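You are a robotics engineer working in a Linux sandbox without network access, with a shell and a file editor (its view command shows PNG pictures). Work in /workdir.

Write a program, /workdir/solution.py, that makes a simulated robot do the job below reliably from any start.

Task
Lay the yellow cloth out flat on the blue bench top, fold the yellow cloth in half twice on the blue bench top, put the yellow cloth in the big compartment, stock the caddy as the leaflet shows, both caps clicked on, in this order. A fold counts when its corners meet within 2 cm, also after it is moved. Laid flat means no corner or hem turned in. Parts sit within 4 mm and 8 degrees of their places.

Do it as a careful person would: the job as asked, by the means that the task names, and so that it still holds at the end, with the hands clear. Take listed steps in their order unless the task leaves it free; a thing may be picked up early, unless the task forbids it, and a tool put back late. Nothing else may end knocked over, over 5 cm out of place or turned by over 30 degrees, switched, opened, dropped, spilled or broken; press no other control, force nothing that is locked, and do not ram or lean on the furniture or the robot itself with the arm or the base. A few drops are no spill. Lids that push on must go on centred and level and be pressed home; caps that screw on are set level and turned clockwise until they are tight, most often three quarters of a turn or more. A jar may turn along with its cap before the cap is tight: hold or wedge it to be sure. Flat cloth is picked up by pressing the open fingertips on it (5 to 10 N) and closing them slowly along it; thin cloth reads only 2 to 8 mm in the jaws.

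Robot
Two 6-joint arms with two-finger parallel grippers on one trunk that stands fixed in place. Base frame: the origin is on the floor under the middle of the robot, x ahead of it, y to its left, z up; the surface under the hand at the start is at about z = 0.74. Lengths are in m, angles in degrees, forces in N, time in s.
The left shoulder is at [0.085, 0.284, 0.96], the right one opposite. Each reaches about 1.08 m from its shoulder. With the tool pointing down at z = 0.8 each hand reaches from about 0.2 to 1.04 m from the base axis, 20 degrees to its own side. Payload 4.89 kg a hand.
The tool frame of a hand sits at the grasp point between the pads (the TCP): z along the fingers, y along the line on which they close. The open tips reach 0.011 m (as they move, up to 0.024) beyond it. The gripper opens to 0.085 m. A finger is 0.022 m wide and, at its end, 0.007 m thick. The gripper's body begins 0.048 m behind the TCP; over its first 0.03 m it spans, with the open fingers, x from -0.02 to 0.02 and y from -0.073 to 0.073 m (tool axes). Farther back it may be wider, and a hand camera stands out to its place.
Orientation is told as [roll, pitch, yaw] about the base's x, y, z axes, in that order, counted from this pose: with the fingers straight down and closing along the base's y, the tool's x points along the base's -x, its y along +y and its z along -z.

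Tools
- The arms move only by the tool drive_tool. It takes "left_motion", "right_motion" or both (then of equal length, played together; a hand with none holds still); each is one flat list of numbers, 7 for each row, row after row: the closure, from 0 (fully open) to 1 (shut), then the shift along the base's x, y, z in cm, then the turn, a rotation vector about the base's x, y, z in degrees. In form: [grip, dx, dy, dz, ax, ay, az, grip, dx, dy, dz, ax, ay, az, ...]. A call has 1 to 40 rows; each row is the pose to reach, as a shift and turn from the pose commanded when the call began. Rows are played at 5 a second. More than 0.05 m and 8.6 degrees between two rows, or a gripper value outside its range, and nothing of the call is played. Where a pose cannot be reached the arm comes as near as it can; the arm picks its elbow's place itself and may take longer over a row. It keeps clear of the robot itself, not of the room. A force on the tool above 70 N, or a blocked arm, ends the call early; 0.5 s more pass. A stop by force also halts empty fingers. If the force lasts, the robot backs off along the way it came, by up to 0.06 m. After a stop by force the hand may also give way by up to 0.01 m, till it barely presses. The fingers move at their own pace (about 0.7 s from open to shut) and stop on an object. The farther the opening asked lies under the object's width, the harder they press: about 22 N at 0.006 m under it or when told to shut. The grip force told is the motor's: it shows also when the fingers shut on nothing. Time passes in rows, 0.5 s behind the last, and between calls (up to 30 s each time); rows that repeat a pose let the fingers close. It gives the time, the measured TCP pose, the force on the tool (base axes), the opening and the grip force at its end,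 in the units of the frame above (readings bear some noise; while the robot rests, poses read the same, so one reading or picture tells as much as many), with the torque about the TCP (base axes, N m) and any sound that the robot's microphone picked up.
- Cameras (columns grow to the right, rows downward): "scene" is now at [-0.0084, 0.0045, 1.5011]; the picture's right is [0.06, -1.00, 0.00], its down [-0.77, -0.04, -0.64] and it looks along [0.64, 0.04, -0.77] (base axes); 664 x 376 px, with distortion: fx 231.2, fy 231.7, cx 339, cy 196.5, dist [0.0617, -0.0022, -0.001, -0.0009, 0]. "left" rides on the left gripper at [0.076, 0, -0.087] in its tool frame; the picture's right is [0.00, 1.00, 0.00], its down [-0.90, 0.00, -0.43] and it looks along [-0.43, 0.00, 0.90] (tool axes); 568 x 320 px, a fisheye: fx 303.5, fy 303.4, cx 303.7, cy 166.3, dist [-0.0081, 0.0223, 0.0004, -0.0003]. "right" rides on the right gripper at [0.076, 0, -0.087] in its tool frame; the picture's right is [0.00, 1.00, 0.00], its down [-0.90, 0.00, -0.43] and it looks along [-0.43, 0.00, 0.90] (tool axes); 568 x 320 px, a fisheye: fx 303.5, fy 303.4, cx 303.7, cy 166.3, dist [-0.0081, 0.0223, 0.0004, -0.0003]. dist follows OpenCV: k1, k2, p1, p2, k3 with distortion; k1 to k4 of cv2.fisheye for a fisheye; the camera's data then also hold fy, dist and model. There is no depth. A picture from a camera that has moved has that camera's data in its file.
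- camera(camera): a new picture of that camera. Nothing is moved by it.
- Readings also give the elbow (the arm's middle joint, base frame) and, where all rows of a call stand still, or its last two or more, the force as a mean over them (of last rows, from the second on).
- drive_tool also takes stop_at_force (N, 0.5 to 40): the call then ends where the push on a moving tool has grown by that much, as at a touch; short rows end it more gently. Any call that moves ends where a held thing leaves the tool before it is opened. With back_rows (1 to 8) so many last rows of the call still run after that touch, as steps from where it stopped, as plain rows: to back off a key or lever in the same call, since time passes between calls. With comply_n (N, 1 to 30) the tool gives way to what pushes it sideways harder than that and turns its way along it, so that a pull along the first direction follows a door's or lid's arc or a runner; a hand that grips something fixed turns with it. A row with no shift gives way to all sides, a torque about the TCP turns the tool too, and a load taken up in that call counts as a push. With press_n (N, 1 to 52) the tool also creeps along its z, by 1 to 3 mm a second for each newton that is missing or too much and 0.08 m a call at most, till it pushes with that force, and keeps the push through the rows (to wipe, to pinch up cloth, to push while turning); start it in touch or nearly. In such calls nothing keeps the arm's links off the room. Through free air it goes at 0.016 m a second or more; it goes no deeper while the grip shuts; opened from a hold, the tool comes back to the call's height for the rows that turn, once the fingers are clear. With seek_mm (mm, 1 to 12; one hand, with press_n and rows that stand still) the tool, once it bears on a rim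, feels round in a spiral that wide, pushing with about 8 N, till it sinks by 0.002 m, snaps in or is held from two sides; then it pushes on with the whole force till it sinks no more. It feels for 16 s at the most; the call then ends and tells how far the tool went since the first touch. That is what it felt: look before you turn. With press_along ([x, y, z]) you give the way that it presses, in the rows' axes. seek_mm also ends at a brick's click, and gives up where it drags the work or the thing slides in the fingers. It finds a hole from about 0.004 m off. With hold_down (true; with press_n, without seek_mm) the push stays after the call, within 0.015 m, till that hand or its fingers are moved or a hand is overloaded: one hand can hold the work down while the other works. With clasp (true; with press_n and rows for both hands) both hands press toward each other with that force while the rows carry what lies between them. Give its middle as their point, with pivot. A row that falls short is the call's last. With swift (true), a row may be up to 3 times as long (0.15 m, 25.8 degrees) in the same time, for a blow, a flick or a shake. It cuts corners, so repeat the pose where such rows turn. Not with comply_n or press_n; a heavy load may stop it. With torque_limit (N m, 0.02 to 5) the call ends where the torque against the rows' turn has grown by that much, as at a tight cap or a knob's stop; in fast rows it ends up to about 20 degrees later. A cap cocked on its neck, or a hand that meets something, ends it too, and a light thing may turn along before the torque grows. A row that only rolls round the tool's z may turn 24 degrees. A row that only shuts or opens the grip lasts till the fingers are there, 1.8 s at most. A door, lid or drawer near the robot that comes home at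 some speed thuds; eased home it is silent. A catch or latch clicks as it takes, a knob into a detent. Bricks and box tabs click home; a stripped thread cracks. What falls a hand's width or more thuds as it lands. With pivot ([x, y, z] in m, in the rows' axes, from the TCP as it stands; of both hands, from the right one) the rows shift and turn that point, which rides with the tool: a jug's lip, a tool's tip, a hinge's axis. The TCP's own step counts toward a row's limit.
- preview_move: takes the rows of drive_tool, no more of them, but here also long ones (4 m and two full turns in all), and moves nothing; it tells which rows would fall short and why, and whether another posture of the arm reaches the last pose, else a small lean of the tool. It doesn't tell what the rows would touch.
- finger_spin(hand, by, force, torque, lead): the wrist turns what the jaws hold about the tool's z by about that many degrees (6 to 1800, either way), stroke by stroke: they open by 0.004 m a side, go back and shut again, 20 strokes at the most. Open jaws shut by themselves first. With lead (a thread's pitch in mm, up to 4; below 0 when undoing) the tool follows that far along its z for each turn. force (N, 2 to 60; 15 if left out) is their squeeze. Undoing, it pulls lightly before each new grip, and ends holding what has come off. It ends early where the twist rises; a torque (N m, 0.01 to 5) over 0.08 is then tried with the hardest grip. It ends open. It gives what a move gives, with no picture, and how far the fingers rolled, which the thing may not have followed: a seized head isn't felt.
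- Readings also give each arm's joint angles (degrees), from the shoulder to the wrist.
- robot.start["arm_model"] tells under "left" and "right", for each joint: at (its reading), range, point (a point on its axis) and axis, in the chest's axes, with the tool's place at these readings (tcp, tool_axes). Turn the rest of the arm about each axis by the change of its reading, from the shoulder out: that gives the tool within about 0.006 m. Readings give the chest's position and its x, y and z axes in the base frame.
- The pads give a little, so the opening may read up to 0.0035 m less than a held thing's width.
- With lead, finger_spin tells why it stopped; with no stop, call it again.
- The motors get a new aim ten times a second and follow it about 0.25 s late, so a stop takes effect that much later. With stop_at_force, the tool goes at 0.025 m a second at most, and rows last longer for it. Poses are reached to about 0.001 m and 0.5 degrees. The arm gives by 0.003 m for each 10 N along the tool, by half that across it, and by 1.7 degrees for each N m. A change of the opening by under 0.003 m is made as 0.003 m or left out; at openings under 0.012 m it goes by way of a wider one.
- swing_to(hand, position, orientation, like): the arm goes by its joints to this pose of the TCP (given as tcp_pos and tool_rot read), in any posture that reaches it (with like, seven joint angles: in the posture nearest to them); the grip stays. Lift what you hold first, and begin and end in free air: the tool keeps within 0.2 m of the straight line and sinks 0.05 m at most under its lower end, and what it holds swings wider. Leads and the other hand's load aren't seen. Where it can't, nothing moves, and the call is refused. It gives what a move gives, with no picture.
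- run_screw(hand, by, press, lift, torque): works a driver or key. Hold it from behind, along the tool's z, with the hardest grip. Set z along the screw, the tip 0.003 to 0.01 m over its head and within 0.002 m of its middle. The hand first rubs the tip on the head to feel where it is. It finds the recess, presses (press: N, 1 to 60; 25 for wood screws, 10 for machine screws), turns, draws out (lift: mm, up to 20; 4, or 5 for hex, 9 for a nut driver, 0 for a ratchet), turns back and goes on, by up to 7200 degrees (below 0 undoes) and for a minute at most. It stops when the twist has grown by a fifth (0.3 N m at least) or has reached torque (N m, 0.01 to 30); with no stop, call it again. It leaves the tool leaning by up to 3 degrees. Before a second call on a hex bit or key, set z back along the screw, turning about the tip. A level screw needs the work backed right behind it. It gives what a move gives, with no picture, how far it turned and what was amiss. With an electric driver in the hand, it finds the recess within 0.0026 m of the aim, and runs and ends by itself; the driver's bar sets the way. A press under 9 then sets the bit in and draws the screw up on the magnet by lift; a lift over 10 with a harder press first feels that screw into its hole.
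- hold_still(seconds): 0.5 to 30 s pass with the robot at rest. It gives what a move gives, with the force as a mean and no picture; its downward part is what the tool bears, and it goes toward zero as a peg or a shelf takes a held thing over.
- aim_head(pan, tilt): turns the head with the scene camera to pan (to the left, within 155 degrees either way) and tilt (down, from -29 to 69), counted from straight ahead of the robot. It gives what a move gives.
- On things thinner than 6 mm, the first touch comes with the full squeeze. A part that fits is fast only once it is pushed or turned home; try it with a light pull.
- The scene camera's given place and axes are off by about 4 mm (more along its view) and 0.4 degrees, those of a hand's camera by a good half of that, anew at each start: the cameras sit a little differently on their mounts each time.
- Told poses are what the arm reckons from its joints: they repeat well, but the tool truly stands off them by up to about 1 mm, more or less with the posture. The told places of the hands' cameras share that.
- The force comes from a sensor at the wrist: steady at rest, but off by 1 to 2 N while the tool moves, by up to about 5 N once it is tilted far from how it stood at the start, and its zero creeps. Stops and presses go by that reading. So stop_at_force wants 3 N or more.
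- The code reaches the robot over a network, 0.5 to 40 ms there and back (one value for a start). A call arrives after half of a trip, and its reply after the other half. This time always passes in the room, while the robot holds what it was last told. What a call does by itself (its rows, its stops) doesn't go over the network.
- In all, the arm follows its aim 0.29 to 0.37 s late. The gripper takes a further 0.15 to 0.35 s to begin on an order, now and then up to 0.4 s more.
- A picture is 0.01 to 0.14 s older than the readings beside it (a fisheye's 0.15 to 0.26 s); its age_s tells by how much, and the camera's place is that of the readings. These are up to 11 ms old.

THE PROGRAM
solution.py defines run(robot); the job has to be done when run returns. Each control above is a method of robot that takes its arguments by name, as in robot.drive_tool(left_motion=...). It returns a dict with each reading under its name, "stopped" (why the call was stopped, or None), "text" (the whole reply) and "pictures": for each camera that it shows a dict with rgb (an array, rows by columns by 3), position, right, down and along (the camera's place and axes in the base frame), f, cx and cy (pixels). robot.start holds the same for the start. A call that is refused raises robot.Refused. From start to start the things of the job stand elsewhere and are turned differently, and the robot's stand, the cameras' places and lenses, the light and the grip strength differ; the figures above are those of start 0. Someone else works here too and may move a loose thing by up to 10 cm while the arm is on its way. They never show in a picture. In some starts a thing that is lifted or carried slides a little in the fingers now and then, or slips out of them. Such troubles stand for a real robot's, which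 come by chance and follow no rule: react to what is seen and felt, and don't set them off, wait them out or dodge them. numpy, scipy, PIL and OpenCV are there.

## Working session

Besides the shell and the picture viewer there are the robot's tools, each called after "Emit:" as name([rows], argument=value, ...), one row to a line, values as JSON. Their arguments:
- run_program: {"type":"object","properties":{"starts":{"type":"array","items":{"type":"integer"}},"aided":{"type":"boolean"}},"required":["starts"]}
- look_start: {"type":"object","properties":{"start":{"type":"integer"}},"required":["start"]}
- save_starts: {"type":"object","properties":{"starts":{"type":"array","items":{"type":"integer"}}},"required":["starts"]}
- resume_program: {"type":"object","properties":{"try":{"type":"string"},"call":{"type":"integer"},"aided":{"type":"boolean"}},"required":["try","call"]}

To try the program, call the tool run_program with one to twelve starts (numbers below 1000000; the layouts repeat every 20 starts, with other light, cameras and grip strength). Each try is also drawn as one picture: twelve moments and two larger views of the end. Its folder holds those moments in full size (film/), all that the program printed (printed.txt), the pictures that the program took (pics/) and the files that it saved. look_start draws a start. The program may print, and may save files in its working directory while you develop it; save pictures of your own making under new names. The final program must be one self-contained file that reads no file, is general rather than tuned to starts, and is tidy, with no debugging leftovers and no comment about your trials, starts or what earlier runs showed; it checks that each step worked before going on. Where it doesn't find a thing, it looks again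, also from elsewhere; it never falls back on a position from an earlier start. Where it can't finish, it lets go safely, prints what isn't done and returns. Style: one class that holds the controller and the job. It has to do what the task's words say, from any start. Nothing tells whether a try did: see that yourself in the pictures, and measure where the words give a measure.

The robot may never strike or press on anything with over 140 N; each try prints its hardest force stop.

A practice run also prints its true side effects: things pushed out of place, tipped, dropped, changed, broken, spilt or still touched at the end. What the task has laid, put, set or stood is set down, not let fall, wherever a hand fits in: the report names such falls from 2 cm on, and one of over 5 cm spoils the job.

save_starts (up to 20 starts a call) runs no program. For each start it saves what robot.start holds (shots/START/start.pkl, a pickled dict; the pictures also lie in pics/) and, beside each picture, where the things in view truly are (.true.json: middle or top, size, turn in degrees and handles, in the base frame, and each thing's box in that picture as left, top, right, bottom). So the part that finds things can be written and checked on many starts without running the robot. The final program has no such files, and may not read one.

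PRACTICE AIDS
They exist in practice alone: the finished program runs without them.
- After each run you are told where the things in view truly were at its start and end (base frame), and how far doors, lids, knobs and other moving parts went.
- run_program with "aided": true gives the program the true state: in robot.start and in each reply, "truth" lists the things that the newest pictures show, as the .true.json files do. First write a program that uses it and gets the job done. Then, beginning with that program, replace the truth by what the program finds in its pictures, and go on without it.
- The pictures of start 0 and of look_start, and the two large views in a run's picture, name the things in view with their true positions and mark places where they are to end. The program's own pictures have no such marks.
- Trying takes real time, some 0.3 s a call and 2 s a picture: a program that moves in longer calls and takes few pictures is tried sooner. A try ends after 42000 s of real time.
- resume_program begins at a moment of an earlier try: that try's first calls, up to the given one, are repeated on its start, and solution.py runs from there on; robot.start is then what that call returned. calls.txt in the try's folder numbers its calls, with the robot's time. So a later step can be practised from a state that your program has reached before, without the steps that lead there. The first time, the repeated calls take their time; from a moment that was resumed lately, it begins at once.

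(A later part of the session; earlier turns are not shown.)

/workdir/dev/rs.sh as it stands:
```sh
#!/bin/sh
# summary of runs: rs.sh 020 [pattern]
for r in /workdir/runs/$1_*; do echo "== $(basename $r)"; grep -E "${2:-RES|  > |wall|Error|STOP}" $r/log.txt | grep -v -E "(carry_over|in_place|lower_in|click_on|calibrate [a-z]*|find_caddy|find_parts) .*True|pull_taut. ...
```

Emit:
run_program(starts=[80,81,82,83,84,85,86,87,88,89,90,91], aided=true)

```text
start 80: the program ran to its end; ended at 283 s after 121 calls; force stops 0; side effects: none; picture: runs/040_start80/film.png
truly, at the start (base frame, m): yellow cloth middle [0.639, -0.17, 0.762], its own corners [[0.54, -0.207, 0.741], [0.647, -0.199, 0.741], [0.723, -0.066, 0.741], [0.604, -0.197, 0.79]], 19% lying open; blue bench top top [0.78, 0.32, 0.74], turned -90.0 degrees; big compartment top [0.646, 0.291, 0.748], turned -91.0 degrees; cleaning caddy middle [0.645, 0.232, 0.756], turned -91.0 degrees; spray bottle middle [0.468, 0.353, 0.794], turned -90.0 degrees; dust puffer middle [0.468, 0.292, 0.8], turned -90.0 degrees; gel pot middle [0.468, 0.104, 0.766], turned -90.0 degrees; key brush middle [0.41, 0.153, 0.781], turned -115.0 degrees; swab tube middle [0.481, 0.238, 0.783], turned 47.0 degrees; spray cap middle [0.447, 0.406, 0.756], turned -69.0 degrees; swab tube cap middle [0.468, 0.157, 0.752], turned -90.0 degrees; stock tray middle [0.468, 0.25, 0.746], turned -90.0 degrees; caddy leaflet middle [0.9, 0.328, 0.873], turned -95.0 degrees
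truly, at the end (base frame, m): yellow cloth middle [0.517, -0.15, 0.747], its own corners [[0.443, -0.215, 0.745], [0.429, -0.197, 0.747], [0.511, -0.158, 0.751], [0.455, -0.223, 0.756]], 27% lying open; blue bench top top [0.78, 0.32, 0.74], turned -90.0 degrees; big compartment top [0.646, 0.291, 0.748], turned -91.0 degrees; cleaning caddy middle [0.645, 0.232, 0.756], turned -91.0 degrees; spray bottle middle [0.468, 0.353, 0.794], turned -90.0 degrees; dust puffer middle [0.468, 0.292, 0.8], turned -90.0 degrees; gel pot middle [0.468, 0.104, 0.766], turned -90.0 degrees; key brush middle [0.41, 0.153, 0.781], turned -115.0 degrees; swab tube middle [0.481, 0.238, 0.783], turned 47.0 degrees; spray cap middle [0.447, 0.406, 0.756], turned -69.0 degrees; swab tube cap middle [0.468, 0.157, 0.752], turned -90.0 degrees; stock tray middle [0.468, 0.25, 0.746], turned -90.0 degrees
emError('fold bad')
                  ^^^^^^^^^^^^^^^^^^^^^^^^^^^^^
SystemError: fold bad

start 81: the program ran to its end; ended at 486 s after 218 calls; force stops 0; side effects: none; picture: runs/040_start81/film.png
truly, at the start (base frame, m): yellow cloth middle [0.573, -0.243, 0.757], its own corners [[0.462, -0.228, 0.746], [0.578, -0.243, 0.741], [0.663, -0.16, 0.741], [0.511, -0.279, 0.757]], 21% lying open; blue bench top top [0.68, 0.17, 0.74], turned -90.0 degrees; big compartment top [0.558, 0.165, 0.748], turned -93.0 degrees; cleaning caddy middle [0.555, 0.106, 0.756], turned -93.0 degrees; spray bottle middle [0.383, 0.207, 0.794], turned -90.0 degrees; dust puffer middle [0.383, 0.146, 0.8], turned -90.0 degrees; gel pot middle [0.384, -0.042, 0.766], turned -90.0 degrees; key brush middle [0.397, 0.297, 0.781], turned -106.0 degrees; swab tube middle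 [0.31, 0.146, 0.779], turned -87.0 degrees; spray cap middle [0.31, 0.221, 0.752], turned -40.0 degrees; swab tube cap middle [0.396, 0.033, 0.752], turned 115.0 degrees; caddy leaflet middle [0.837, 0.198, 0.873], turned -73.0 degrees; stock tray middle [0.384, 0.103, 0.746], turned -90.0 degrees
truly, at the end (base frame, m): yellow cloth middle [0.472, -0.256, 0.744], its own corners [[0.398, -0.369, 0.744], [0.504, -0.264, 0.743], [0.361, -0.121, 0.744], [0.409, -0.402, 0.743]], 51% lying open; blue bench top top [0.68, 0.17, 0.74], turned -90.0 degrees; big compartment top [0.558, 0.165, 0.748], turned -93.0 degrees; cleaning caddy middle [0.555, 0.106, 0.756], turned -93.0 degrees; spray bottle middle [0.383, 0.207, 0.794], turned -90.0 degrees; dust puffer middle [0.383, 0.146, 0.8], turned -90.0 degrees; gel pot middle [0.384, -0.042, 0.766], turned -90.0 degrees; key brush middle [0.397, 0.297, 0.781], turned -106.0 degrees; swab tube middle [0.31, 0.146, 0.779], turned -87.0 degrees; spray cap middle [0.31, 0.221, 0.752], turned -40.0 degrees; swab tube cap middle [0.396, 0.033, 0.752], turned 115.0 degrees; stock tray middle [0.384, 0.103, 0.746], turned -90.0 degrees; caddy leaflet middle [0.837, 0.198, 0.873], turned -73.0 degrees
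emError('fold bad')
                  ^^^^^^^^^^^^^^^^^^^^^^^^^^^^^
SystemError: fold bad

start 82: the program ran to its end; ended at 283 s after 125 calls; force stops 0; side effects: none; picture: runs/040_start82/film.png
truly, at the start (base frame, m): yellow cloth middle [0.731, -0.175, 0.762], its own corners [[0.637, -0.234, 0.741], [0.739, -0.191, 0.741], [0.779, -0.057, 0.742], [0.727, -0.229, 0.741]], 20% lying open; blue bench top top [0.83, 0.27, 0.74], turned -90.0 degrees; big compartment top [0.703, 0.259, 0.748], turned -90.0 degrees; cleaning caddy middle [0.703, 0.2, 0.756], turned -90.0 degrees; spray bottle middle [0.518, 0.303, 0.794], turned -90.0 degrees; dust puffer middle [0.518, 0.242, 0.8], turned -90.0 degrees; gel pot middle [0.518, 0.054, 0.766], turned -90.0 degrees; key brush middle [0.569, 0.424, 0.752], turned 151.0 degrees; swab tube middle [0.459, 0.2, 0.779], turned -178.0 degrees; spray cap middle [0.494, 0.394, 0.752], turned -82.0 degrees; swab tube cap middle [0.496, 0.16, 0.752], turned -179.0 degrees; caddy leaflet middle [0.926, 0.273, 0.873], turned -90.0 degrees; stock tray middle [0.518, 0.2, 0.746], turned -90.0 degrees
truly, at the end (base frame, m): yellow cloth middle [0.572, -0.187, 0.75], its own corners [[0.506, -0.277, 0.757], [0.616, -0.188, 0.754], [0.485, -0.238, 0.743], [0.504, -0.287, 0.741]], 28% lying open; blue bench top top [0.83, 0.27, 0.74], turned -90.0 degrees; big compartment top [0.703, 0.259, 0.748], turned -90.0 degrees; cleaning caddy middle [0.703, 0.2, 0.756], turned -90.0 degrees; spray bottle middle [0.518, 0.303, 0.794], turned -90.0 degrees; dust puffer middle [0.518, 0.242, 0.8], turned -90.0 degrees; gel pot middle [0.518, 0.054, 0.766], turned -90.0 degrees; key brush middle [0.569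, 0.424, 0.752], turned 151.0 degrees; swab tube middle [0.459, 0.2, 0.779], turned -178.0 degrees; spray cap middle [0.494, 0.394, 0.752], turned -82.0 degrees; swab tube cap middle [0.496, 0.16, 0.752], turned -179.0 degrees; stock tray middle [0.518, 0.2, 0.746], turned -90.0 degrees
emError('fold bad')
                  ^^^^^^^^^^^^^^^^^^^^^^^^^^^^^
SystemError: fold bad

start 83: the program ran to its end; ended at 542 s after 251 calls; force stops 0; side effects: none; picture: runs/040_start83/film.png
truly, at the start (base frame, m): yellow cloth middle [0.514, -0.145, 0.759], its own corners [[0.399, -0.161, 0.741], [0.497, -0.142, 0.741], [0.591, -0.063, 0.741], [0.504, -0.207, 0.764]], 20% lying open; blue bench top top [0.68, 0.27, 0.74], turned -90.0 degrees; big compartment top [0.546, 0.278, 0.748], turned -92.0 degrees; cleaning caddy middle [0.544, 0.219, 0.756], turned -92.0 degrees; spray bottle middle [0.341, 0.397, 0.79], turned -166.0 degrees; dust puffer middle [0.35, 0.241, 0.8], turned -92.0 degrees; gel pot middle [0.344, 0.053, 0.766], turned -92.0 degrees; key brush middle [0.348, 0.189, 0.785], turned -92.0 degrees; swab tube middle [0.347, 0.147, 0.783], turned -92.0 degrees; spray cap middle [0.354, 0.349, 0.756], turned -92.0 degrees; swab tube cap middle [0.346, 0.106, 0.752], turned -92.0 degrees; caddy leaflet middle [0.777, 0.234, 0.873], turned -86.0 degrees; stock tray middle [0.349, 0.199, 0.746], turned -92.0 degrees
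truly, at the end (base frame, m): yellow cloth middle [0.551, 0.283, 0.752], its own corners [[0.619, 0.214, 0.749], [0.619, 0.212, 0.759], [0.621, 0.212, 0.758], [0.618, 0.214, 0.75]], 26% lying open; blue bench top top [0.68, 0.27, 0.74], turned -90.0 degrees; big compartment top [0.546, 0.278, 0.748], turned -92.0 degrees; cleaning caddy middle [0.544, 0.219, 0.756], turned -92.0 degrees; spray bottle middle [0.602, 0.146, 0.798], turned 134.0 degrees; dust puffer middle [0.6, 0.09, 0.804], turned -61.0 degrees; gel pot middle [0.478, 0.121, 0.77], turned -92.0 degrees; key brush middle [0.542, 0.148, 0.789], turned -52.0 degrees; swab tube middle [0.54, 0.091, 0.787], turned -163.0 degrees; spray cap middle [0.602, 0.146, 0.84], turned -167.0 degrees; swab tube cap middle [0.54, 0.091, 0.826], turned 28.0 degrees
The job is done.

start 84: the program ran to its end; ended at 788 s after 372 calls; force stops 0; side effects: none; picture: runs/040_start84/film.png
truly, at the start (base frame, m): yellow cloth middle [0.591, -0.251, 0.76], its own corners [[0.5, -0.308, 0.741], [0.6, -0.264, 0.741], [0.653, -0.13, 0.743], [0.588, -0.314, 0.741]], 21% lying open; blue bench top top [0.73, 0.17, 0.74], turned -90.0 degrees; big compartment top [0.615, 0.149, 0.748], turned -95.0 degrees; cleaning caddy middle [0.609, 0.09, 0.756], turned -95.0 degrees; spray bottle middle [0.406, 0.206, 0.794], turned 85.0 degrees; dust puffer middle [0.418, 0.142, 0.8], turned -90.0 degrees; gel pot middle [0.418, -0.046, 0.766], turned -90.0 degrees; key brush middle [0.361, 0.064, 0.781], turned -87.0 degrees; swab tube middle [0.434, 0.082, 0.783], turned -13.0 degrees; spray cap middle [0.361, 0.135, 0.752], turned -90.0 degrees; swab tube cap middle [0.418, 0.007, 0.752],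 turned -90.0 degrees; caddy leaflet middle [0.869, 0.153, 0.873], turned -88.0 degrees; stock tray middle [0.418, 0.1, 0.746], turned -90.0 degrees
truly, at the end (base frame, m): yellow cloth middle [0.617, 0.148, 0.752], its own corners [[0.678, 0.075, 0.749], [0.683, 0.077, 0.763], [0.683, 0.072, 0.762], [0.676, 0.072, 0.75]], 26% lying open; blue bench top top [0.73, 0.17, 0.74], turned -90.0 degrees; big compartment top [0.612, 0.147, 0.748], turned -95.0 degrees; cleaning caddy middle [0.607, 0.088, 0.756], turned -95.0 degrees; spray bottle middle [0.662, 0.012, 0.798], turned 134.0 degrees; dust puffer middle [0.656, -0.043, 0.804], turned 90.0 degrees; gel pot middle [0.537, -0.006, 0.77], turned -90.0 degrees; key brush middle [0.602, 0.017, 0.789], turned -88.0 degrees; swab tube middle [0.595, -0.04, 0.787], turned -14.0 degrees; spray cap middle [0.662, 0.012, 0.84], turned -61.0 degrees; swab tube cap middle [0.418, 0.007, 0.752], turned -90.0 degrees; orange staff t-shirt middle [0.727, 0.797, 0.788], its own corners (two of the hem, then the upper outer ends) [[0.736, 0.703, 0.748], [0.708, 0.807, 0.746], [0.857, 0.717, 0.756], [0.668, 0.728, 0.745]], the middle of its top edge [0.76, 0.908, 0.748], 12% lying open
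Not done: stocking the swab tube; stocking the tube cap

start 85: the program ran to its end; ended at 535 s after 207 calls; force stops 0; side effects: none; picture: runs/040_start85/film.png
truly, at the start (base frame, m): yellow cloth middle [0.621, -0.146, 0.76], its own corners [[0.523, -0.205, 0.741], [0.627, -0.16, 0.741], [0.678, -0.029, 0.741], [0.611, -0.205, 0.743]], 24% lying open; blue bench top top [0.83, 0.32, 0.74], turned -90.0 degrees; big compartment top [0.712, 0.312, 0.748], turned -94.0 degrees; cleaning caddy middle [0.708, 0.254, 0.756], turned -94.0 degrees; spray bottle middle [0.532, 0.358, 0.794], turned -90.0 degrees; dust puffer middle [0.532, 0.297, 0.8], turned -90.0 degrees; gel pot middle [0.534, 0.109, 0.766], turned -90.0 degrees; key brush middle [0.498, 0.45, 0.781], turned -171.0 degrees; swab tube middle [0.541, 0.164, 0.783], turned 41.0 degrees; spray cap middle [0.531, 0.405, 0.756], turned -90.0 degrees; swab tube cap middle [0.458, 0.2, 0.748], turned 14.0 degrees; stock tray middle [0.533, 0.255, 0.746], turned -90.0 degrees
truly, at the end (base frame, m): yellow cloth middle [0.707, -0.147, 0.757], its own corners [[0.797, -0.219, 0.752], [0.676, -0.126, 0.75], [0.59, -0.211, 0.746], [0.779, -0.078, 0.75]], 25% lying open; blue bench top top [0.83, 0.32, 0.74], turned -90.0 degrees; big compartment top [0.712, 0.312, 0.748], turned -94.0 degrees; cleaning caddy middle [0.708, 0.254, 0.756], turned -94.0 degrees; spray bottle middle [0.532, 0.358, 0.794], turned -90.0 degrees; dust puffer middle [0.532, 0.297, 0.8], turned -90.0 degrees; gel pot middle [0.534, 0.109, 0.766], turned -90.0 degrees; key brush middle [0.498, 0.45, 0.781], turned -171.0 degrees; swab tube middle [0.541, 0.164, 0.783], turned 41.0 degrees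; spray cap middle [0.531, 0.405, 0.756], turned -90.0 degrees; swab tube cap middle [0.458, 0.2, 0.748], turned 14.0 degrees; stock tray middle [0.533, 0.255, 0.746], turned -90.0 degrees
emError('not flat')
                  ^^^^^^^^^^^^^^^^^^^^^^^^^^^^^
SystemError: not flat

start 86: the program ran to its end; ended at 324 s after 141 calls; force stops 0; side effects: none; picture: runs/040_start86/film.png
truly, at the start (base frame, m): yellow cloth middle [0.535, -0.118, 0.761], its own corners [[0.434, -0.134, 0.741], [0.541, -0.131, 0.741], [0.609, -0.034, 0.765], [0.488, -0.17, 0.741]], 21% lying open; blue bench top top [0.73, 0.27, 0.74], turned -90.0 degrees; big compartment top [0.622, 0.241, 0.748], turned -99.0 degrees; cleaning caddy middle [0.613, 0.183, 0.756], turned -99.0 degrees; spray bottle middle [0.439, 0.3, 0.794], turned -107.0 degrees; dust puffer middle [0.418, 0.242, 0.8], turned -90.0 degrees; gel pot middle [0.418, 0.054, 0.766], turned -90.0 degrees; key brush middle [0.36, 0.118, 0.781], turned 38.0 degrees; swab tube middle [0.418, 0.148, 0.783], turned -90.0 degrees; spray cap middle [0.418, 0.35, 0.756], turned -90.0 degrees; swab tube cap middle [0.418, 0.107, 0.752], turned -90.0 degrees; caddy leaflet middle [0.886, 0.183, 0.873], turned -82.0 degrees; stock tray middle [0.418, 0.2, 0.746], turned -90.0 degrees
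truly, at the end (base frame, m): yellow cloth middle [0.479, -0.191, 0.75], its own corners [[0.4, -0.255, 0.743], [0.515, -0.144, 0.754], [0.416, -0.282, 0.758], [0.402, -0.261, 0.743]], 25% lying open; blue bench top top [0.73, 0.27, 0.74], turned -90.0 degrees; big compartment top [0.622, 0.241, 0.748], turned -99.0 degrees; cleaning caddy middle [0.613, 0.183, 0.756], turned -99.0 degrees; spray bottle middle [0.439, 0.3, 0.794], turned -107.0 degrees; dust puffer middle [0.418, 0.242, 0.8], turned -90.0 degrees; gel pot middle [0.418, 0.054, 0.766], turned -90.0 degrees; key brush middle [0.36, 0.118, 0.781], turned 38.0 degrees; swab tube middle [0.418, 0.148, 0.783], turned -90.0 degrees; spray cap middle [0.418, 0.35, 0.756], turned -90.0 degrees; swab tube cap middle [0.418, 0.107, 0.752], turned -90.0 degrees; stock tray middle [0.418, 0.2, 0.746], turned -90.0 degrees
emError('fold bad')
                  ^^^^^^^^^^^^^^^^^^^^^^^^^^^^^
SystemError: fold bad

start 87: the program ran to its end; ended at 622 s after 298 calls; force stops 0; side effects: none; picture: runs/040_start87/film.png
truly, at the start (base frame, m): yellow cloth middle [0.619, -0.31, 0.76], its own corners [[0.517, -0.328, 0.741], [0.61, -0.303, 0.741], [0.72, -0.212, 0.741], [0.568, -0.352, 0.767]], 19% lying open; blue bench top top [0.78, 0.17, 0.74], turned -90.0 degrees; big compartment top [0.639, 0.164, 0.748], turned -86.0 degrees; cleaning caddy middle [0.644, 0.105, 0.756], turned -86.0 degrees; spray bottle middle [0.404, 0.121, 0.79], turned -128.0 degrees; dust puffer middle [0.468, 0.142, 0.8], turned -90.0 degrees; gel pot middle [0.468, -0.046, 0.766], turned -90.0 degrees; key brush middle [0.474, 0.072, 0.785], turned 29.0 degrees; swab tube middle [0.455, 0.195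, 0.783], turned -55.0 degrees; spray cap middle [0.425, 0.293, 0.752], turned 72.0 degrees; swab tube cap middle [0.468, 0.007, 0.752], turned -90.0 degrees; stock tray middle [0.468, 0.1, 0.746], turned -90.0 degrees; caddy leaflet middle [0.906, 0.078, 0.873], turned -85.0 degrees
truly, at the end (base frame, m): yellow cloth middle [0.645, 0.173, 0.753], its own corners [[0.711, 0.098, 0.75], [0.719, 0.113, 0.749], [0.725, 0.118, 0.762], [0.724, 0.118, 0.756]], 27% lying open; blue bench top top [0.78, 0.17, 0.74], turned -90.0 degrees; big compartment top [0.639, 0.163, 0.748], turned -86.0 degrees; cleaning caddy middle [0.644, 0.105, 0.756], turned -86.0 degrees; spray bottle middle [0.71, 0.038, 0.798], turned -178.0 degrees; dust puffer middle [0.714, -0.02, 0.804], turned -152.0 degrees; gel pot middle [0.589, 0.0, 0.77], turned -104.0 degrees; key brush middle [0.649, 0.033, 0.789], turned -10.0 degrees; swab tube middle [0.654, -0.023, 0.787], turned -55.0 degrees; spray cap middle [0.71, 0.038, 0.84], turned 164.0 degrees; swab tube cap middle [0.654, -0.023, 0.826], turned 0.0 degrees
The job is done.

start 88: the program ran to its end; ended at 689 s after 306 calls; force stops 0; side effects: none; picture: runs/040_start88/film.png
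truly, at the start (base frame, m): yellow cloth middle [0.631, -0.196, 0.758], its own corners [[0.513, -0.215, 0.741], [0.633, -0.214, 0.741], [0.679, -0.105, 0.747], [0.627, -0.276, 0.741]], 25% lying open; blue bench top top [0.78, 0.17, 0.74], turned -90.0 degrees; big compartment top [0.658, 0.175, 0.748], turned -92.0 degrees; cleaning caddy middle [0.656, 0.116, 0.756], turned -92.0 degrees; spray bottle middle [0.406, 0.23, 0.79], turned -16.0 degrees; dust puffer middle [0.468, 0.142, 0.8], turned -90.0 degrees; gel pot middle [0.468, -0.046, 0.766], turned -90.0 degrees; key brush middle [0.468, 0.09, 0.785], turned -90.0 degrees; swab tube middle [0.457, 0.038, 0.783], turned 77.0 degrees; spray cap middle [0.474, 0.292, 0.752], turned 72.0 degrees; swab tube cap middle [0.41, 0.026, 0.748], turned -4.0 degrees; stock tray middle [0.468, 0.1, 0.746], turned -90.0 degrees; caddy leaflet middle [0.943, 0.142, 0.873], turned -94.0 degrees
truly, at the end (base frame, m): yellow cloth middle [0.514, -0.318, 0.746], its own corners [[0.455, -0.395, 0.745], [0.451, -0.389, 0.743], [0.448, -0.382, 0.745], [0.441, -0.374, 0.766]], 26% lying open; blue bench top top [0.78, 0.17, 0.74], turned -90.0 degrees; big compartment top [0.658, 0.175, 0.748], turned -92.0 degrees; cleaning caddy middle [0.656, 0.116, 0.756], turned -92.0 degrees; spray bottle middle [0.406, 0.23, 0.79], turned -16.0 degrees; dust puffer middle [0.468, 0.142, 0.8], turned -90.0 degrees; gel pot middle [0.468, -0.046, 0.766], turned -90.0 degrees; key brush middle [0.468, 0.09, 0.785], turned -90.0 degrees; swab tube middle [0.457, 0.038, 0.783], turned 77.0 degrees; spray cap middle [0.474, 0.292, 0.752], turned 72.0 degrees; swab tube cap middle [0.41, 0.026, 0.748], turned -4.0 degrees; stock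 tray middle [0.468, 0.1, 0.746], turned -90.0 degrees
emError('fold bad')
                  ^^^^^^^^^^^^^^^^^^^^^^^^^^^^^
SystemError: fold bad

start 89: the program ran to its end; ended at 344 s after 158 calls; force stops 0; side effects: none; picture: runs/040_start89/film.png
truly, at the start (base frame, m): yellow cloth middle [0.649, -0.271, 0.76], its own corners [[0.552, -0.319, 0.741], [0.653, -0.288, 0.741], [0.723, -0.155, 0.742], [0.653, -0.343, 0.741]], 26% lying open; blue bench top top [0.78, 0.17, 0.74], turned -90.0 degrees; big compartment top [0.657, 0.171, 0.748], turned -86.0 degrees; cleaning caddy middle [0.661, 0.112, 0.756], turned -86.0 degrees; spray bottle middle [0.468, 0.203, 0.794], turned -90.0 degrees; dust puffer middle [0.468, 0.142, 0.8], turned -90.0 degrees; gel pot middle [0.484, 0.011, 0.766], turned 110.0 degrees; key brush middle [0.484, -0.053, 0.785], turned -100.0 degrees; swab tube middle [0.402, 0.056, 0.779], turned -36.0 degrees; spray cap middle [0.468, 0.25, 0.756], turned -90.0 degrees; swab tube cap middle [0.41, 0.173, 0.748], turned 110.0 degrees; stock tray middle [0.468, 0.1, 0.746], turned -90.0 degrees; caddy leaflet middle [0.928, 0.123, 0.873], turned -93.0 degrees
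truly, at the end (base frame, m): yellow cloth middle [0.521, -0.326, 0.745], its own corners [[0.459, -0.396, 0.741], [0.45, -0.391, 0.745], [0.447, -0.39, 0.743], [0.452, -0.393, 0.743]], 25% lying open; blue bench top top [0.78, 0.17, 0.74], turned -90.0 degrees; big compartment top [0.657, 0.171, 0.748], turned -86.0 degrees; cleaning caddy middle [0.661, 0.112, 0.756], turned -86.0 degrees; spray bottle middle [0.468, 0.203, 0.794], turned -90.0 degrees; dust puffer middle [0.468, 0.142, 0.8], turned -90.0 degrees; gel pot middle [0.484, 0.011, 0.766], turned 110.0 degrees; key brush middle [0.484, -0.053, 0.785], turned -100.0 degrees; swab tube middle [0.402, 0.056, 0.779], turned -36.0 degrees; spray cap middle [0.468, 0.25, 0.756], turned -90.0 degrees; swab tube cap middle [0.41, 0.173, 0.748], turned 110.0 degrees; stock tray middle [0.468, 0.1, 0.746], turned -90.0 degrees
emError('fold bad')
                  ^^^^^^^^^^^^^^^^^^^^^^^^^^^^^
SystemError: fold bad

start 90: the program ran to its end; ended at 334 s after 144 calls; force stops 0; side effects: none; picture: runs/040_start90/film.png
truly, at the start (base frame, m): yellow cloth middle [0.558, -0.147, 0.759], its own corners [[0.452, -0.205, 0.741], [0.56, -0.164, 0.741], [0.634, -0.028, 0.741], [0.569, -0.214, 0.741]], 26% lying open; blue bench top top [0.68, 0.27, 0.74], turned -90.0 degrees; big compartment top [0.545, 0.257, 0.748], turned -85.0 degrees; cleaning caddy middle [0.55, 0.198, 0.756], turned -85.0 degrees; spray bottle middle [0.368, 0.303, 0.794], turned -90.0 degrees; dust puffer middle [0.368, 0.242, 0.8], turned -90.0 degrees; gel pot middle [0.368, 0.054, 0.766], turned -90.0 degrees; key brush middle [0.368, 0.19, 0.785], turned -90.0 degrees; swab tube middle [0.368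, 0.148, 0.783], turned -90.0 degrees; spray cap middle [0.412, 0.392, 0.752], turned 89.0 degrees; swab tube cap middle [0.301, 0.124, 0.748], turned -27.0 degrees; caddy leaflet middle [0.807, 0.306, 0.873], turned -97.0 degrees; stock tray middle [0.368, 0.2, 0.746], turned -90.0 degrees
truly, at the end (base frame, m): yellow cloth middle [0.477, -0.221, 0.745], its own corners [[0.416, -0.302, 0.742], [0.408, -0.285, 0.753], [0.41, -0.279, 0.743], [0.418, -0.297, 0.743]], 26% lying open; blue bench top top [0.68, 0.27, 0.74], turned -90.0 degrees; big compartment top [0.545, 0.257, 0.748], turned -85.0 degrees; cleaning caddy middle [0.55, 0.198, 0.756], turned -85.0 degrees; spray bottle middle [0.368, 0.303, 0.794], turned -90.0 degrees; dust puffer middle [0.368, 0.242, 0.8], turned -90.0 degrees; gel pot middle [0.368, 0.054, 0.766], turned -90.0 degrees; key brush middle [0.368, 0.19, 0.785], turned -90.0 degrees; swab tube middle [0.368, 0.148, 0.783], turned -90.0 degrees; spray cap middle [0.412, 0.392, 0.752], turned 89.0 degrees; swab tube cap middle [0.301, 0.124, 0.748], turned -27.0 degrees; stock tray middle [0.368, 0.2, 0.746], turned -90.0 degrees; caddy leaflet middle [0.807, 0.306, 0.873], turned -97.0 degrees
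emError('fold bad')
                  ^^^^^^^^^^^^^^^^^^^^^^^^^^^^^
SystemError: fold bad

start 91: the program ran to its end; ended at 531 s after 215 calls; force stops 0; side effects: none; picture: runs/040_start91/film.png
truly, at the start (base frame, m): yellow cloth middle [0.639, -0.174, 0.759], its own corners [[0.544, -0.226, 0.741], [0.643, -0.189, 0.741], [0.718, -0.05, 0.741], [0.657, -0.254, 0.741]], 28% lying open; blue bench top top [0.73, 0.22, 0.74], turned -90.0 degrees; big compartment top [0.604, 0.211, 0.748], turned -94.0 degrees; cleaning caddy middle [0.599, 0.152, 0.756], turned -94.0 degrees; spray bottle middle [0.395, 0.265, 0.794], turned -80.0 degrees; dust puffer middle [0.418, 0.192, 0.8], turned -90.0 degrees; gel pot middle [0.419, 0.017, 0.766], turned -169.0 degrees; key brush middle [0.413, 0.13, 0.785], turned -49.0 degrees; swab tube middle [0.361, 0.049, 0.779], turned -46.0 degrees; spray cap middle [0.361, 0.199, 0.752], turned 162.0 degrees; swab tube cap middle [0.361, -0.003, 0.748], turned -14.0 degrees; stock tray middle [0.418, 0.15, 0.746], turned -90.0 degrees; caddy leaflet middle [0.85, 0.16, 0.873], turned -84.0 degrees
truly, at the end (base frame, m): yellow cloth middle [0.539, -0.283, 0.747], its own corners [[0.642, -0.346, 0.741], [0.402, -0.306, 0.742], [0.395, -0.194, 0.751], [0.677, -0.212, 0.746]], 56% lying open; blue bench top top [0.73, 0.22, 0.74], turned -90.0 degrees; big compartment top [0.604, 0.211, 0.748], turned -94.0 degrees; cleaning caddy middle [0.599, 0.152, 0.756], turned -94.0 degrees; spray bottle middle [0.395, 0.265, 0.794], turned -80.0 degrees; dust puffer middle [0.418, 0.192, 0.8], turned -90.0 degrees; gel pot middle [0.419, 0.017, 0.766], turned -169.0 degrees; key brush middle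 [0.413, 0.13, 0.785], turned -49.0 degrees; swab tube middle [0.361, 0.049, 0.779], turned -46.0 degrees; spray cap middle [0.361, 0.199, 0.752], turned 162.0 degrees; swab tube cap middle [0.361, -0.003, 0.748], turned -14.0 degrees; stock tray middle [0.418, 0.15, 0.746], turned -90.0 degrees
emError('not flat')
                  ^^^^^^^^^^^^^^^^^^^^^^^^^^^^^
SystemError: not flat
```

```bash
cd /workdir; dev/rs.sh 040 'RES|  > (survey|choose_hold|pinch|lay_down|shake|released)|wall|STOP' 170 | grep -v -E "RES True (dust|spray|swab|key|tube|gel)" | head -230
```

```text
== 040_start80
S 0.18 [96 154 92 259] wavy 21.9 blunt 23.4 | [107 231 81 153 65 184] z[1 1 1 50] open 0.19
P c2+29(-82) c0+21(16) near
pinch -> True 3.2 4.0
lay_down -> True 3.2 3.6
S 0.29 | [124 319 151 270 130 171] z[38 5 1 1] open 0.30
P c2+36(42) c1+30(-19) far
pinch -> True 2.9 2.2
lay_down -> True 2.9 2.2
S 0.77 [294 232 213 305] wavy 14.2 blunt 22.3 | [285 381 286 262 346 202] z[1 5 4 1] open 0.77
P c3+32(-101) c0+13(79) whole near
pinch -> True 2.5 2.5
lay_down -> True 2.5 2.5
released [18 26 3] [15 12 1] [282 412 292 293 403 286] z[1 6 3 3] open 0.94
S 1.00 [299 294 290 293] wavy 2.0 blunt 3.6 | [294 421 297 292 412 295] z[1 6 3 1] open 0.99
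RES flat [294 421 297 292 412 295] z[1 6 3 1] open 0.99
pinch -> True 2.5 2.5
lay_down -> True 2.5 2.5
S 0.51 [303 147 297 149] wavy 2.5 blunt 4.0 | [4 302 296 298 292 7] z[2 1 1 4] open 0.51
RES True [460 -312 2][461 -308 1][461 -10 1][463 -16 4]  max 302
pinch -> True 4.3 2.9
take_by_hem -> RES True 4.3 2.9 [458 -307 2][459 -303 1][462 -41 22][477 -42 39] tips [588 -43 27][474 -43 24]
lay_down -> True 4.3 2.5
lay_down -> True 4.0 2.5
RES held [444 -212 10][430 -197 9][508 -158 12][470 -217 29]  max 87  tips [470 -105 14][470 -219 14]
S 0.27 [161 151 144 158] wavy 12.5 blunt 15.9 | [23 89 18 91 38 86] z[5 7 11 16] open 0.27
RES False [443 -215 5][429 -197 7][511 -158 11][455 -223 16]  max 91
wall 1552
== 040_start81
S 0.20 [98 114 136 221] wavy 28.9 blunt 19.2 | [117 212 72 119 78 194] z[6 1 1 17] open 0.21
P c2+21(17) c0+28(6) near
pinch -> True 3.2 4.5
lay_down -> True 2.9 4.5
S 0.34 | [164 326 255 264 104 207] z[17 7 24 4] open 0.36
P c2+15(-87) c3+29(9) far
pinch -> True 3.5 3.2
lay_down -> True 3.5 3.2
S 0.65 [225 291 199 242] wavy 15.4 blunt 10.2 | [219 344 287 236 331 213] z[1 1 21 1] open 0.66
P c0+34(5) c3+34(5) whole near
pinch -> False 40.3 40.3
S 0.65 [224 291 199 242] wavy 15.6 blunt 10.0 | [219 344 287 236 331 213] z[1 1 21 1] open 0.66
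P c0+34(5) c3+36(5) whole near
pinch -> False 40.3 40.0
S 0.65 [225 291 199 242] wavy 15.2 blunt 10.3 | [219 344 287 236 331 213] z[1 1 21 1] open 0.66
P c1+33(1) c2+28(1) whole far
pinch -> False 39.7 40.0
S 0.65 [225 290 199 242] wavy 16.0 blunt 9.9 | [219 344 287 236 331 213] z[1 1 21 1] open 0.66
P c1+18(-54) c2+19(13) far
pinch -> True 4.0 4.0
lay_down -> True 3.5 4.0
S 0.64 | [145 363 294 240 253 204] z[1 1 29 1] open 0.65
P c0+29(-52) c3+32(54) near
pinch -> True 3.5 2.9
lay_down -> True 3.5 2.9
S 0.87 [272 299 271 255] wavy 6.4 blunt 7.3 | [282 398 272 284 389 275] z[1 3 1 1] open 0.86
P c1+33(-93) c2+34(87) whole far
pinch -> True 2.4 2.4
lay_down -> True 2.4 2.4
released [9 30 3] [25 30 7] [276 409 290 286 400 292] z[1 3 7 1] open 0.94
S 0.95 [286 299 299 265] wavy 6.2 blunt 5.0 | [283 415 290 290 403 294] z[1 1 1 1] open 0.95
P c0+36(-85) c3+36(-85) whole near
pinch -> True 2.4 2.9
lay_down -> True 2.4 2.9
released [17 32 5] [17 19 13] [282 408 277 294 395 284] z[5 2 2 13] open 0.94
S 1.00 [293 295 292 294] wavy 2.2 blunt 5.1 | [289 417 294 292 407 290] z[1 2 3 9] open 0.98
RES flat [289 417 294 292 407 290] z[1 2 3 9] open 0.98
pinch -> True 2.4 2.9
lay_down -> True 2.4 2.9
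S 0.51 [301 148 296 146] wavy 2.4 blunt 5.9 | [6 301 294 296 289 10] z[4 4 4 11] open 0.50
RES True [403 -161 4][399 -166 4][401 -462 4][404 -455 11]  max 301
pinch -> True 1.9 8.0
take_by_hem -> RES True 1.9 8.0 [405 -188 38][413 -165 9][399 -458 4][402 -451 11] tips [525 -191 27][415 -191 25]
lay_down -> True 2.4 1.9
lay_down -> True 2.4 1.9
S 0.47 [275 142 243 173] wavy 3.6 blunt 3.9 | [149 251 35 202 168 285] z[4 3 4 3] open 0.51
RES False [398 -369 4][504 -264 3][361 -121 4][409 -402 3]  max 285
wall 2571
== 040_start82
S 0.21 [138 151 82 265] wavy 26.3 blunt 25.7 | [111 227 90 140 40 180] z[1 1 2 1] open 0.20
P c0+25(25) c1+29(124) near
#38 t74.5 pinch<lay_flat L[0.6406 -0.2159 0.7646][0 -20 25] F[-1.0 1.0 5.0] T[-0.18 -0.03 -0.04] g40.0/6 R[0.7536 -0.2136 0.7651][-1 -6 124] F[0.9 0.2 4.3] T[0.14 -0.05 0
pinch -> True 2.3 3.6
lay_down -> True 2.3 3.1
S 0.75 [228 284 284 232] wavy 11.0 blunt 16.9 | [280 338 182 232 332 250] z[1 1 6 1] open 0.74
P c1+19(-95) c2+15(85) whole far
pinch -> True 2.3 2.9
lay_down -> True 2.3 2.9
released [20 6 1] [15 -4 16] [284 369 293 229 390 272] z[7 1 16 1] open 0.92
S 0.94 [294 262 295 294] wavy 5.2 blunt 11.0 | [291 375 290 232 401 286] z[8 1 11 1] open 0.93
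P c0+27(-91) c3+31(-91) whole near
pinch -> True 2.3 2.1
lay_down -> True 2.3 2.1
released [23 21 8] [24 25 3] [290 414 282 290 403 293] z[8 1 1 3] open 0.99
S 1.01 [299 297 296 292] wavy 1.4 blunt 4.1 | [292 418 295 288 410 296] z[4 1 1 2] open 0.99
RES flat [292 418 295 288 410 296] z[4 1 1 2] open 0.99
pinch -> True 2.3 2.3
lay_down -> True 2.3 2.3
S 0.52 [149 299 147 301] wavy 2.3 blunt 5.6 | [6 298 294 293 289 4] z[7 3 1 3] open 0.50
RES True [516 -62 7][515 -67 3][513 -360 1][513 -356 3]  max 298
pinch -> True 2.9 2.1
take_by_hem -> RES True 2.9 2.1 [515 -89 30][526 -62 7][510 -353 1][510 -349 3] tips [640 -91 28][529 -90 26]
lay_down -> True 2.1 2.3
lay_down -> True 2.1 2.3
RES held [522 -280 17][612 -187 19][485 -238 3][504 -287 2]  max 148  tips [522 -155 14][522 -265 14]
S 0.29 [154 150 182 147] wavy 9.1 blunt 7.6 | [142 46 19 141 150 53] z[17 14 3 1] open 0.28
RES False [506 -277 17][616 -188 14][485 -238 3][504 -287 1]  max 150
wall 1467
== 040_start83
S 0.18 [110 163 69 261] wavy 26.3 blunt 16.8 | [100 216 117 123 69 170] z[1 1 1 24] open 0.20
P c2+31(-69) c1+37(64) far
pinch -> True 3.5 10.5
lay_down -> True 3.1 10.1
S 0.52 [261 143 268 197] wavy 13.5 blunt 8.0 | [204 292 252 197 308 199] z[1 1 16 4] open 0.53
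P c1+29(-60) c0+32(42) near
pinch -> True 2.7 2.7
lay_down -> True 2.3 2.7
S 0.92 [276 295 282 276] wavy 3.6 blunt 5.0 | [275 406 284 285 400 296] z[17 6 1 8] open 0.91
P c2+32(-92) c3+33(88) whole far
pinch -> True 2.3 2.0
lay_down -> True 2.3 2.0
released [19 24 12] [14 24 3] [296 409 295 286 415 288] z[6 2 12 3] open 0.99
S 1.00 [296 295 295 292] wavy 2.8 blunt 2.6 | [296 419 296 296 416 293] z[6 2 1 2] open 1.00
RES flat [296 419 296 296 416 293] z[6 2 1 2] open 1.00
pinch -> True 2.3 2.7
lay_down -> True 2.3 2.7
S 0.51 [148 296 147 296] wavy 2.6 blunt 3.6 | [295 299 8 5 293 297] z[9 6 5 1] open 0.53
RES True [400 -365 9][399 -70 6][401 -66 5][400 -363 1]  max 299
pinch -> True 7.0 7.0
take_by_hem -> RES True 7.0 7.0 [396 -361 8][399 -93 27][399 -93 25][397 -359 1] tips [528 -96 26][417 -95 25]
lay_down -> True 4.7 5.9
lay_down -> True 4.7 5.9
RES held [407 -285 1][429 -289 15][430 -287 12][407 -282 6]  max 26  tips [430 -158 14][430 -270 14]
S 0.26 [151 149 151 144] wavy 2.2 blunt 3.5 | [12 10 3 2 11 9] z[1 12 11 3] open 0.27
RES True [407 -284 1][410 -287 12][409 -286 11][407 -282 3]  max 12
pinch -> True 4.3 85.0
S 0.28 [155 160 152 158] wavy 1.9 blunt 3.5 | [10 9 1 2 9 9] z[9 19 18 10] open 0.26
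RES True [619 214 9][619 212 19][621 212 18][618 214 10]  max 10
#172 t410.5 lower_in<stock L[0.6018 0.1465 0.8165][0 0 -60] F[-0.3 0.3 0.8] T[-0.01 -0.02 0.01] g30.4/11 STOP stopped in row 11 (left hand): the force on the tool changed
#185 t433.8 lower_in<stock L[0.6026 0.1454 0.8650][-0 -0 -0] F[0.1 0.5 1.9] T[-0.01 0.00 0.03] g21.8/17 STOP stopped in row 10 (left hand): the force on the tool changed 
#203 t463.2 lower_in<stock L[0.5347 0.0910 0.8144][0 0 -0] F[-0.4 -0.1 0.9] T[0.01 -0.07 -0.01] g21.5/17 STOP stopped in row 11 (left hand): the force on the tool changed
#216 t484.4 lower_in<stock L[0.5423 0.1482 0.8033][-0 -0 40] F[0.1 0.4 1.0] T[-0.07 -0.01 0.00] g22.6/18 STOP stopped in row 11 (left hand): the force on the tool changed
#229 t506.9 lower_in<stock L[0.5391 0.0921 0.8467][0 0 30] F[-0.5 0.0 1.9] T[-0.03 -0.06 0.03] g24.6/18 STOP stopped in row 6 (left hand): the force on the tool changed b
#247 t534.3 lower_in<stock L[0.4793 0.1211 0.7988][0 0 0] F[-0.4 0.1 0.6] T[0.00 -0.09 0.01] g49.9/18 STOP stopped in row 11 (left hand): the force on the tool changed by
wall 2569
== 040_start84
S 0.20 [140 151 74 273] wavy 26.8 blunt 24.8 | [109 235 88 144 51 195] z[1 1 3 1] open 0.21
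P c2+36(-70) c1+25(55) far
pinch -> True 2.8 2.3
lay_down -> True 2.8 2.3
S 0.90 [297 258 273 300] wavy 10.4 blunt 17.4 | [294 399 204 273 321 260] z[7 1 21 1] open 0.90
P c1+30(-88) c0+31(-88) whole near
pinch -> True 2.3 2.3
lay_down -> True 2.3 2.3
released [14 25 1] [18 29 3] [294 410 245 278 341 254] z[3 1 9 1] open 0.92
S 0.99 [301 289 288 295] wavy 9.4 blunt 27.3 | [298 417 254 293 353 253] z[3 1 9 1] open 0.97
P c2+35(-92) c3+30(-92) whole far
pinch -> True 2.3 2.3
lay_down -> True 2.3 2.3
released [23 29 4] [-12 26 1] [298 413 243 291 359 265] z[4 1 4 1] open 0.94
S 1.00 [295 294 297 297] wavy 9.0 blunt 28.8 | [297 419 263 295 366 261] z[4 1 1 1] open 0.98
P c1+32(-91) c0+34(-91) whole near
pinch -> True 2.3 2.3
lay_down -> True 2.3 2.3
released [15 27 1] [23 30 5] [295 415 261 283 358 259] z[5 1 1 3] open 0.96
S 1.00 [300 295 293 294] wavy 8.8 blunt 27.1 | [297 419 266 297 368 258] z[3 1 1 3] open 1.00
P c2+33(-90) c3+17(-90) whole far
pinch -> True 2.3 2.3
lay_down -> True 2.3 2.3
released [27 22 4] [14 41 1] [296 410 262 293 392 285] z[3 1 4 1] open 0.95
S 1.01 [295 296 297 295] wavy 2.3 blunt 11.0 | [296 419 281 297 408 295] z[3 1 2 1] open 0.99
RES flat [296 419 281 297 408 295] z[3 1 2 1] open 0.99
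pinch -> True 2.3 2.8
lay_down -> True 2.3 2.8
S 0.51 [148 298 148 301] wavy 1.9 blunt 4.6 | [295 300 5 7 291 296] z[13 4 6 10] open 0.52
RES True [407 -456 13][414 -161 4][419 -156 6][409 -452 10]  max 300
pinch -> True 6.4 2.8
take_by_hem -> RES True 6.4 2.8 [406 -449 13][420 -186 49][419 -185 31][408 -445 10] tips [540 -189 26][429 -185 25]
lay_down -> True 4.8 2.8
lay_down -> True 4.4 3.2
RES held [400 -369 1][430 -373 40][429 -376 21][398 -366 2]  max 50  tips [430 -254 14][430 -366 14]
S 0.26 [151 152 139 156] wavy 3.0 blunt 6.7 | [16 13 4 5 17 14] z[1 16 14 2] open 0.26
RES True [399 -369 1][403 -374 16][399 -372 14][397 -366 2]  max 17
pinch -> True 4.4 85.1
S 0.29 [162 159 152 158] wavy 2.2 blunt 7.2 | [14 14 5 4 15 14] z[9 22 22 10] open 0.26
RES True [678 78 9][683 79 22][683 75 22][676 74 10]  max 15
#201 t469.4 lower_in<stock L[0.6569 -0.0383 0.8053][-0 29 100] F[0.6 -3.7 0.5] T[0.10 0.18 -0.02] g38.9/9 STOP stopped in row 11 (left hand): the force on the tool change
#214 t494.0 lower_in<stock L[0.6641 0.0135 0.8157][0 -1 50] F[0.0 0.2 0.6] T[-0.03 0.03 0.00] g31.3/13 STOP stopped in row 11 (left hand): the force on the tool changed b
#227 t515.0 lower_in<stock L[0.6636 0.0147 0.8666][-0 0 0] F[0.2 0.1 1.0] T[-0.09 0.03 0.01] g22.3/18 STOP stopped in row 10 (left hand): the force on the tool changed by
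#245 t541.6 lower_in<stock L[0.5992 -0.0380 0.8355][0 -1 0] F[-0.7 0.3 -0.5] T[-0.07 -0.01 -0.02] g21.2/18 STOP stopped in row 6 (left hand): the force on the tool change
RES False swab tube: [595 -40 787] z[0.748, 0.827] tilt 0
#355 t760.3 lower_in<stock L[0.6025 0.0168 0.8032][0 0 -0] F[0.1 0.7 0.7] T[-0.10 -0.01 0.01] g23.2/22 STOP stopped in row 11 (left hand): the force on the tool changed b
RES False tube cap: [418 7 752] z[0.744, 0.76] tilt 0
#368 t780.2 lower_in<stock L[0.5370 -0.0061 0.7982][-0 -0 0] F[0.3 0.6 0.9] T[-0.08 0.08 0.01] g49.9/18 STOP stopped in row 11 (left hand): the force on the tool changed 
wall 3222
== 040_start85
S 0.24 [126 161 115 267] wavy 21.7 blunt 26.3 | [113 235 88 141 48 188] z[1 1 1 3] open 0.24
P c2+30(-73) c1+23(50) near
pinch -> True 3.2 3.2
lay_down -> True 3.2 3.2
S 0.25 [204 120 232 82] wavy 28.5 blunt 18.3 | [85 269 45 186 44 230] z[1 18 14 22] open 0.26
P c2+85(29) c3+16(10) far
pinch -> True 2.7 3.2
lay_down -> True 2.7 3.2
S 0.28 [128 173 110 254] wavy 17.8 blunt 12.7 | [117 235 152 177 53 216] z[1 5 6 20] open 0.29
P c2+30(-70) c3+8(12) far
pinch -> True 2.7 4.8
lay_down -> True 2.7 4.8
S 0.27 | [141 269 159 178 67 238] z[15 10 17 24] open 0.28
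pinch -> True 84.8 3.2
lay_down -> True 84.8 3.2
shake_out -> None
S 0.40 | [227 405 206 180 40 211] z[17 11 9 2] open 0.41
P c0+30(16) c1+76(108) near
pinch -> True 2.7 2.4
lay_down -> True 2.7 2.4
S 0.49 | [245 327 287 206 90 122] z[18 19 1 3] open 0.49
P c1+27(-148) c2+28(-57) far
pinch -> True 2.4 4.1
lay_down -> True 2.4 4.1
S 0.45 | [255 319 277 175 63 114] z[9 9 4 1] open 0.46
P c1+31(-137) c2+14(-19) far
pinch -> True 3.2 6.5
lay_down -> True 3.2 6.5
S 0.40 | [243 323 275 172 59 118] z[3 6 1 1] open 0.41
P c1+39(-141) c2+58(72) far
pinch -> True 8.8 3.2
lay_down -> True 4.8 3.6
S 0.32 | [238 226 238 211 62 163] z[7 25 27 1] open 0.33
pinch -> True 84.8 5.3
lay_down -> True 84.8 5.3
```

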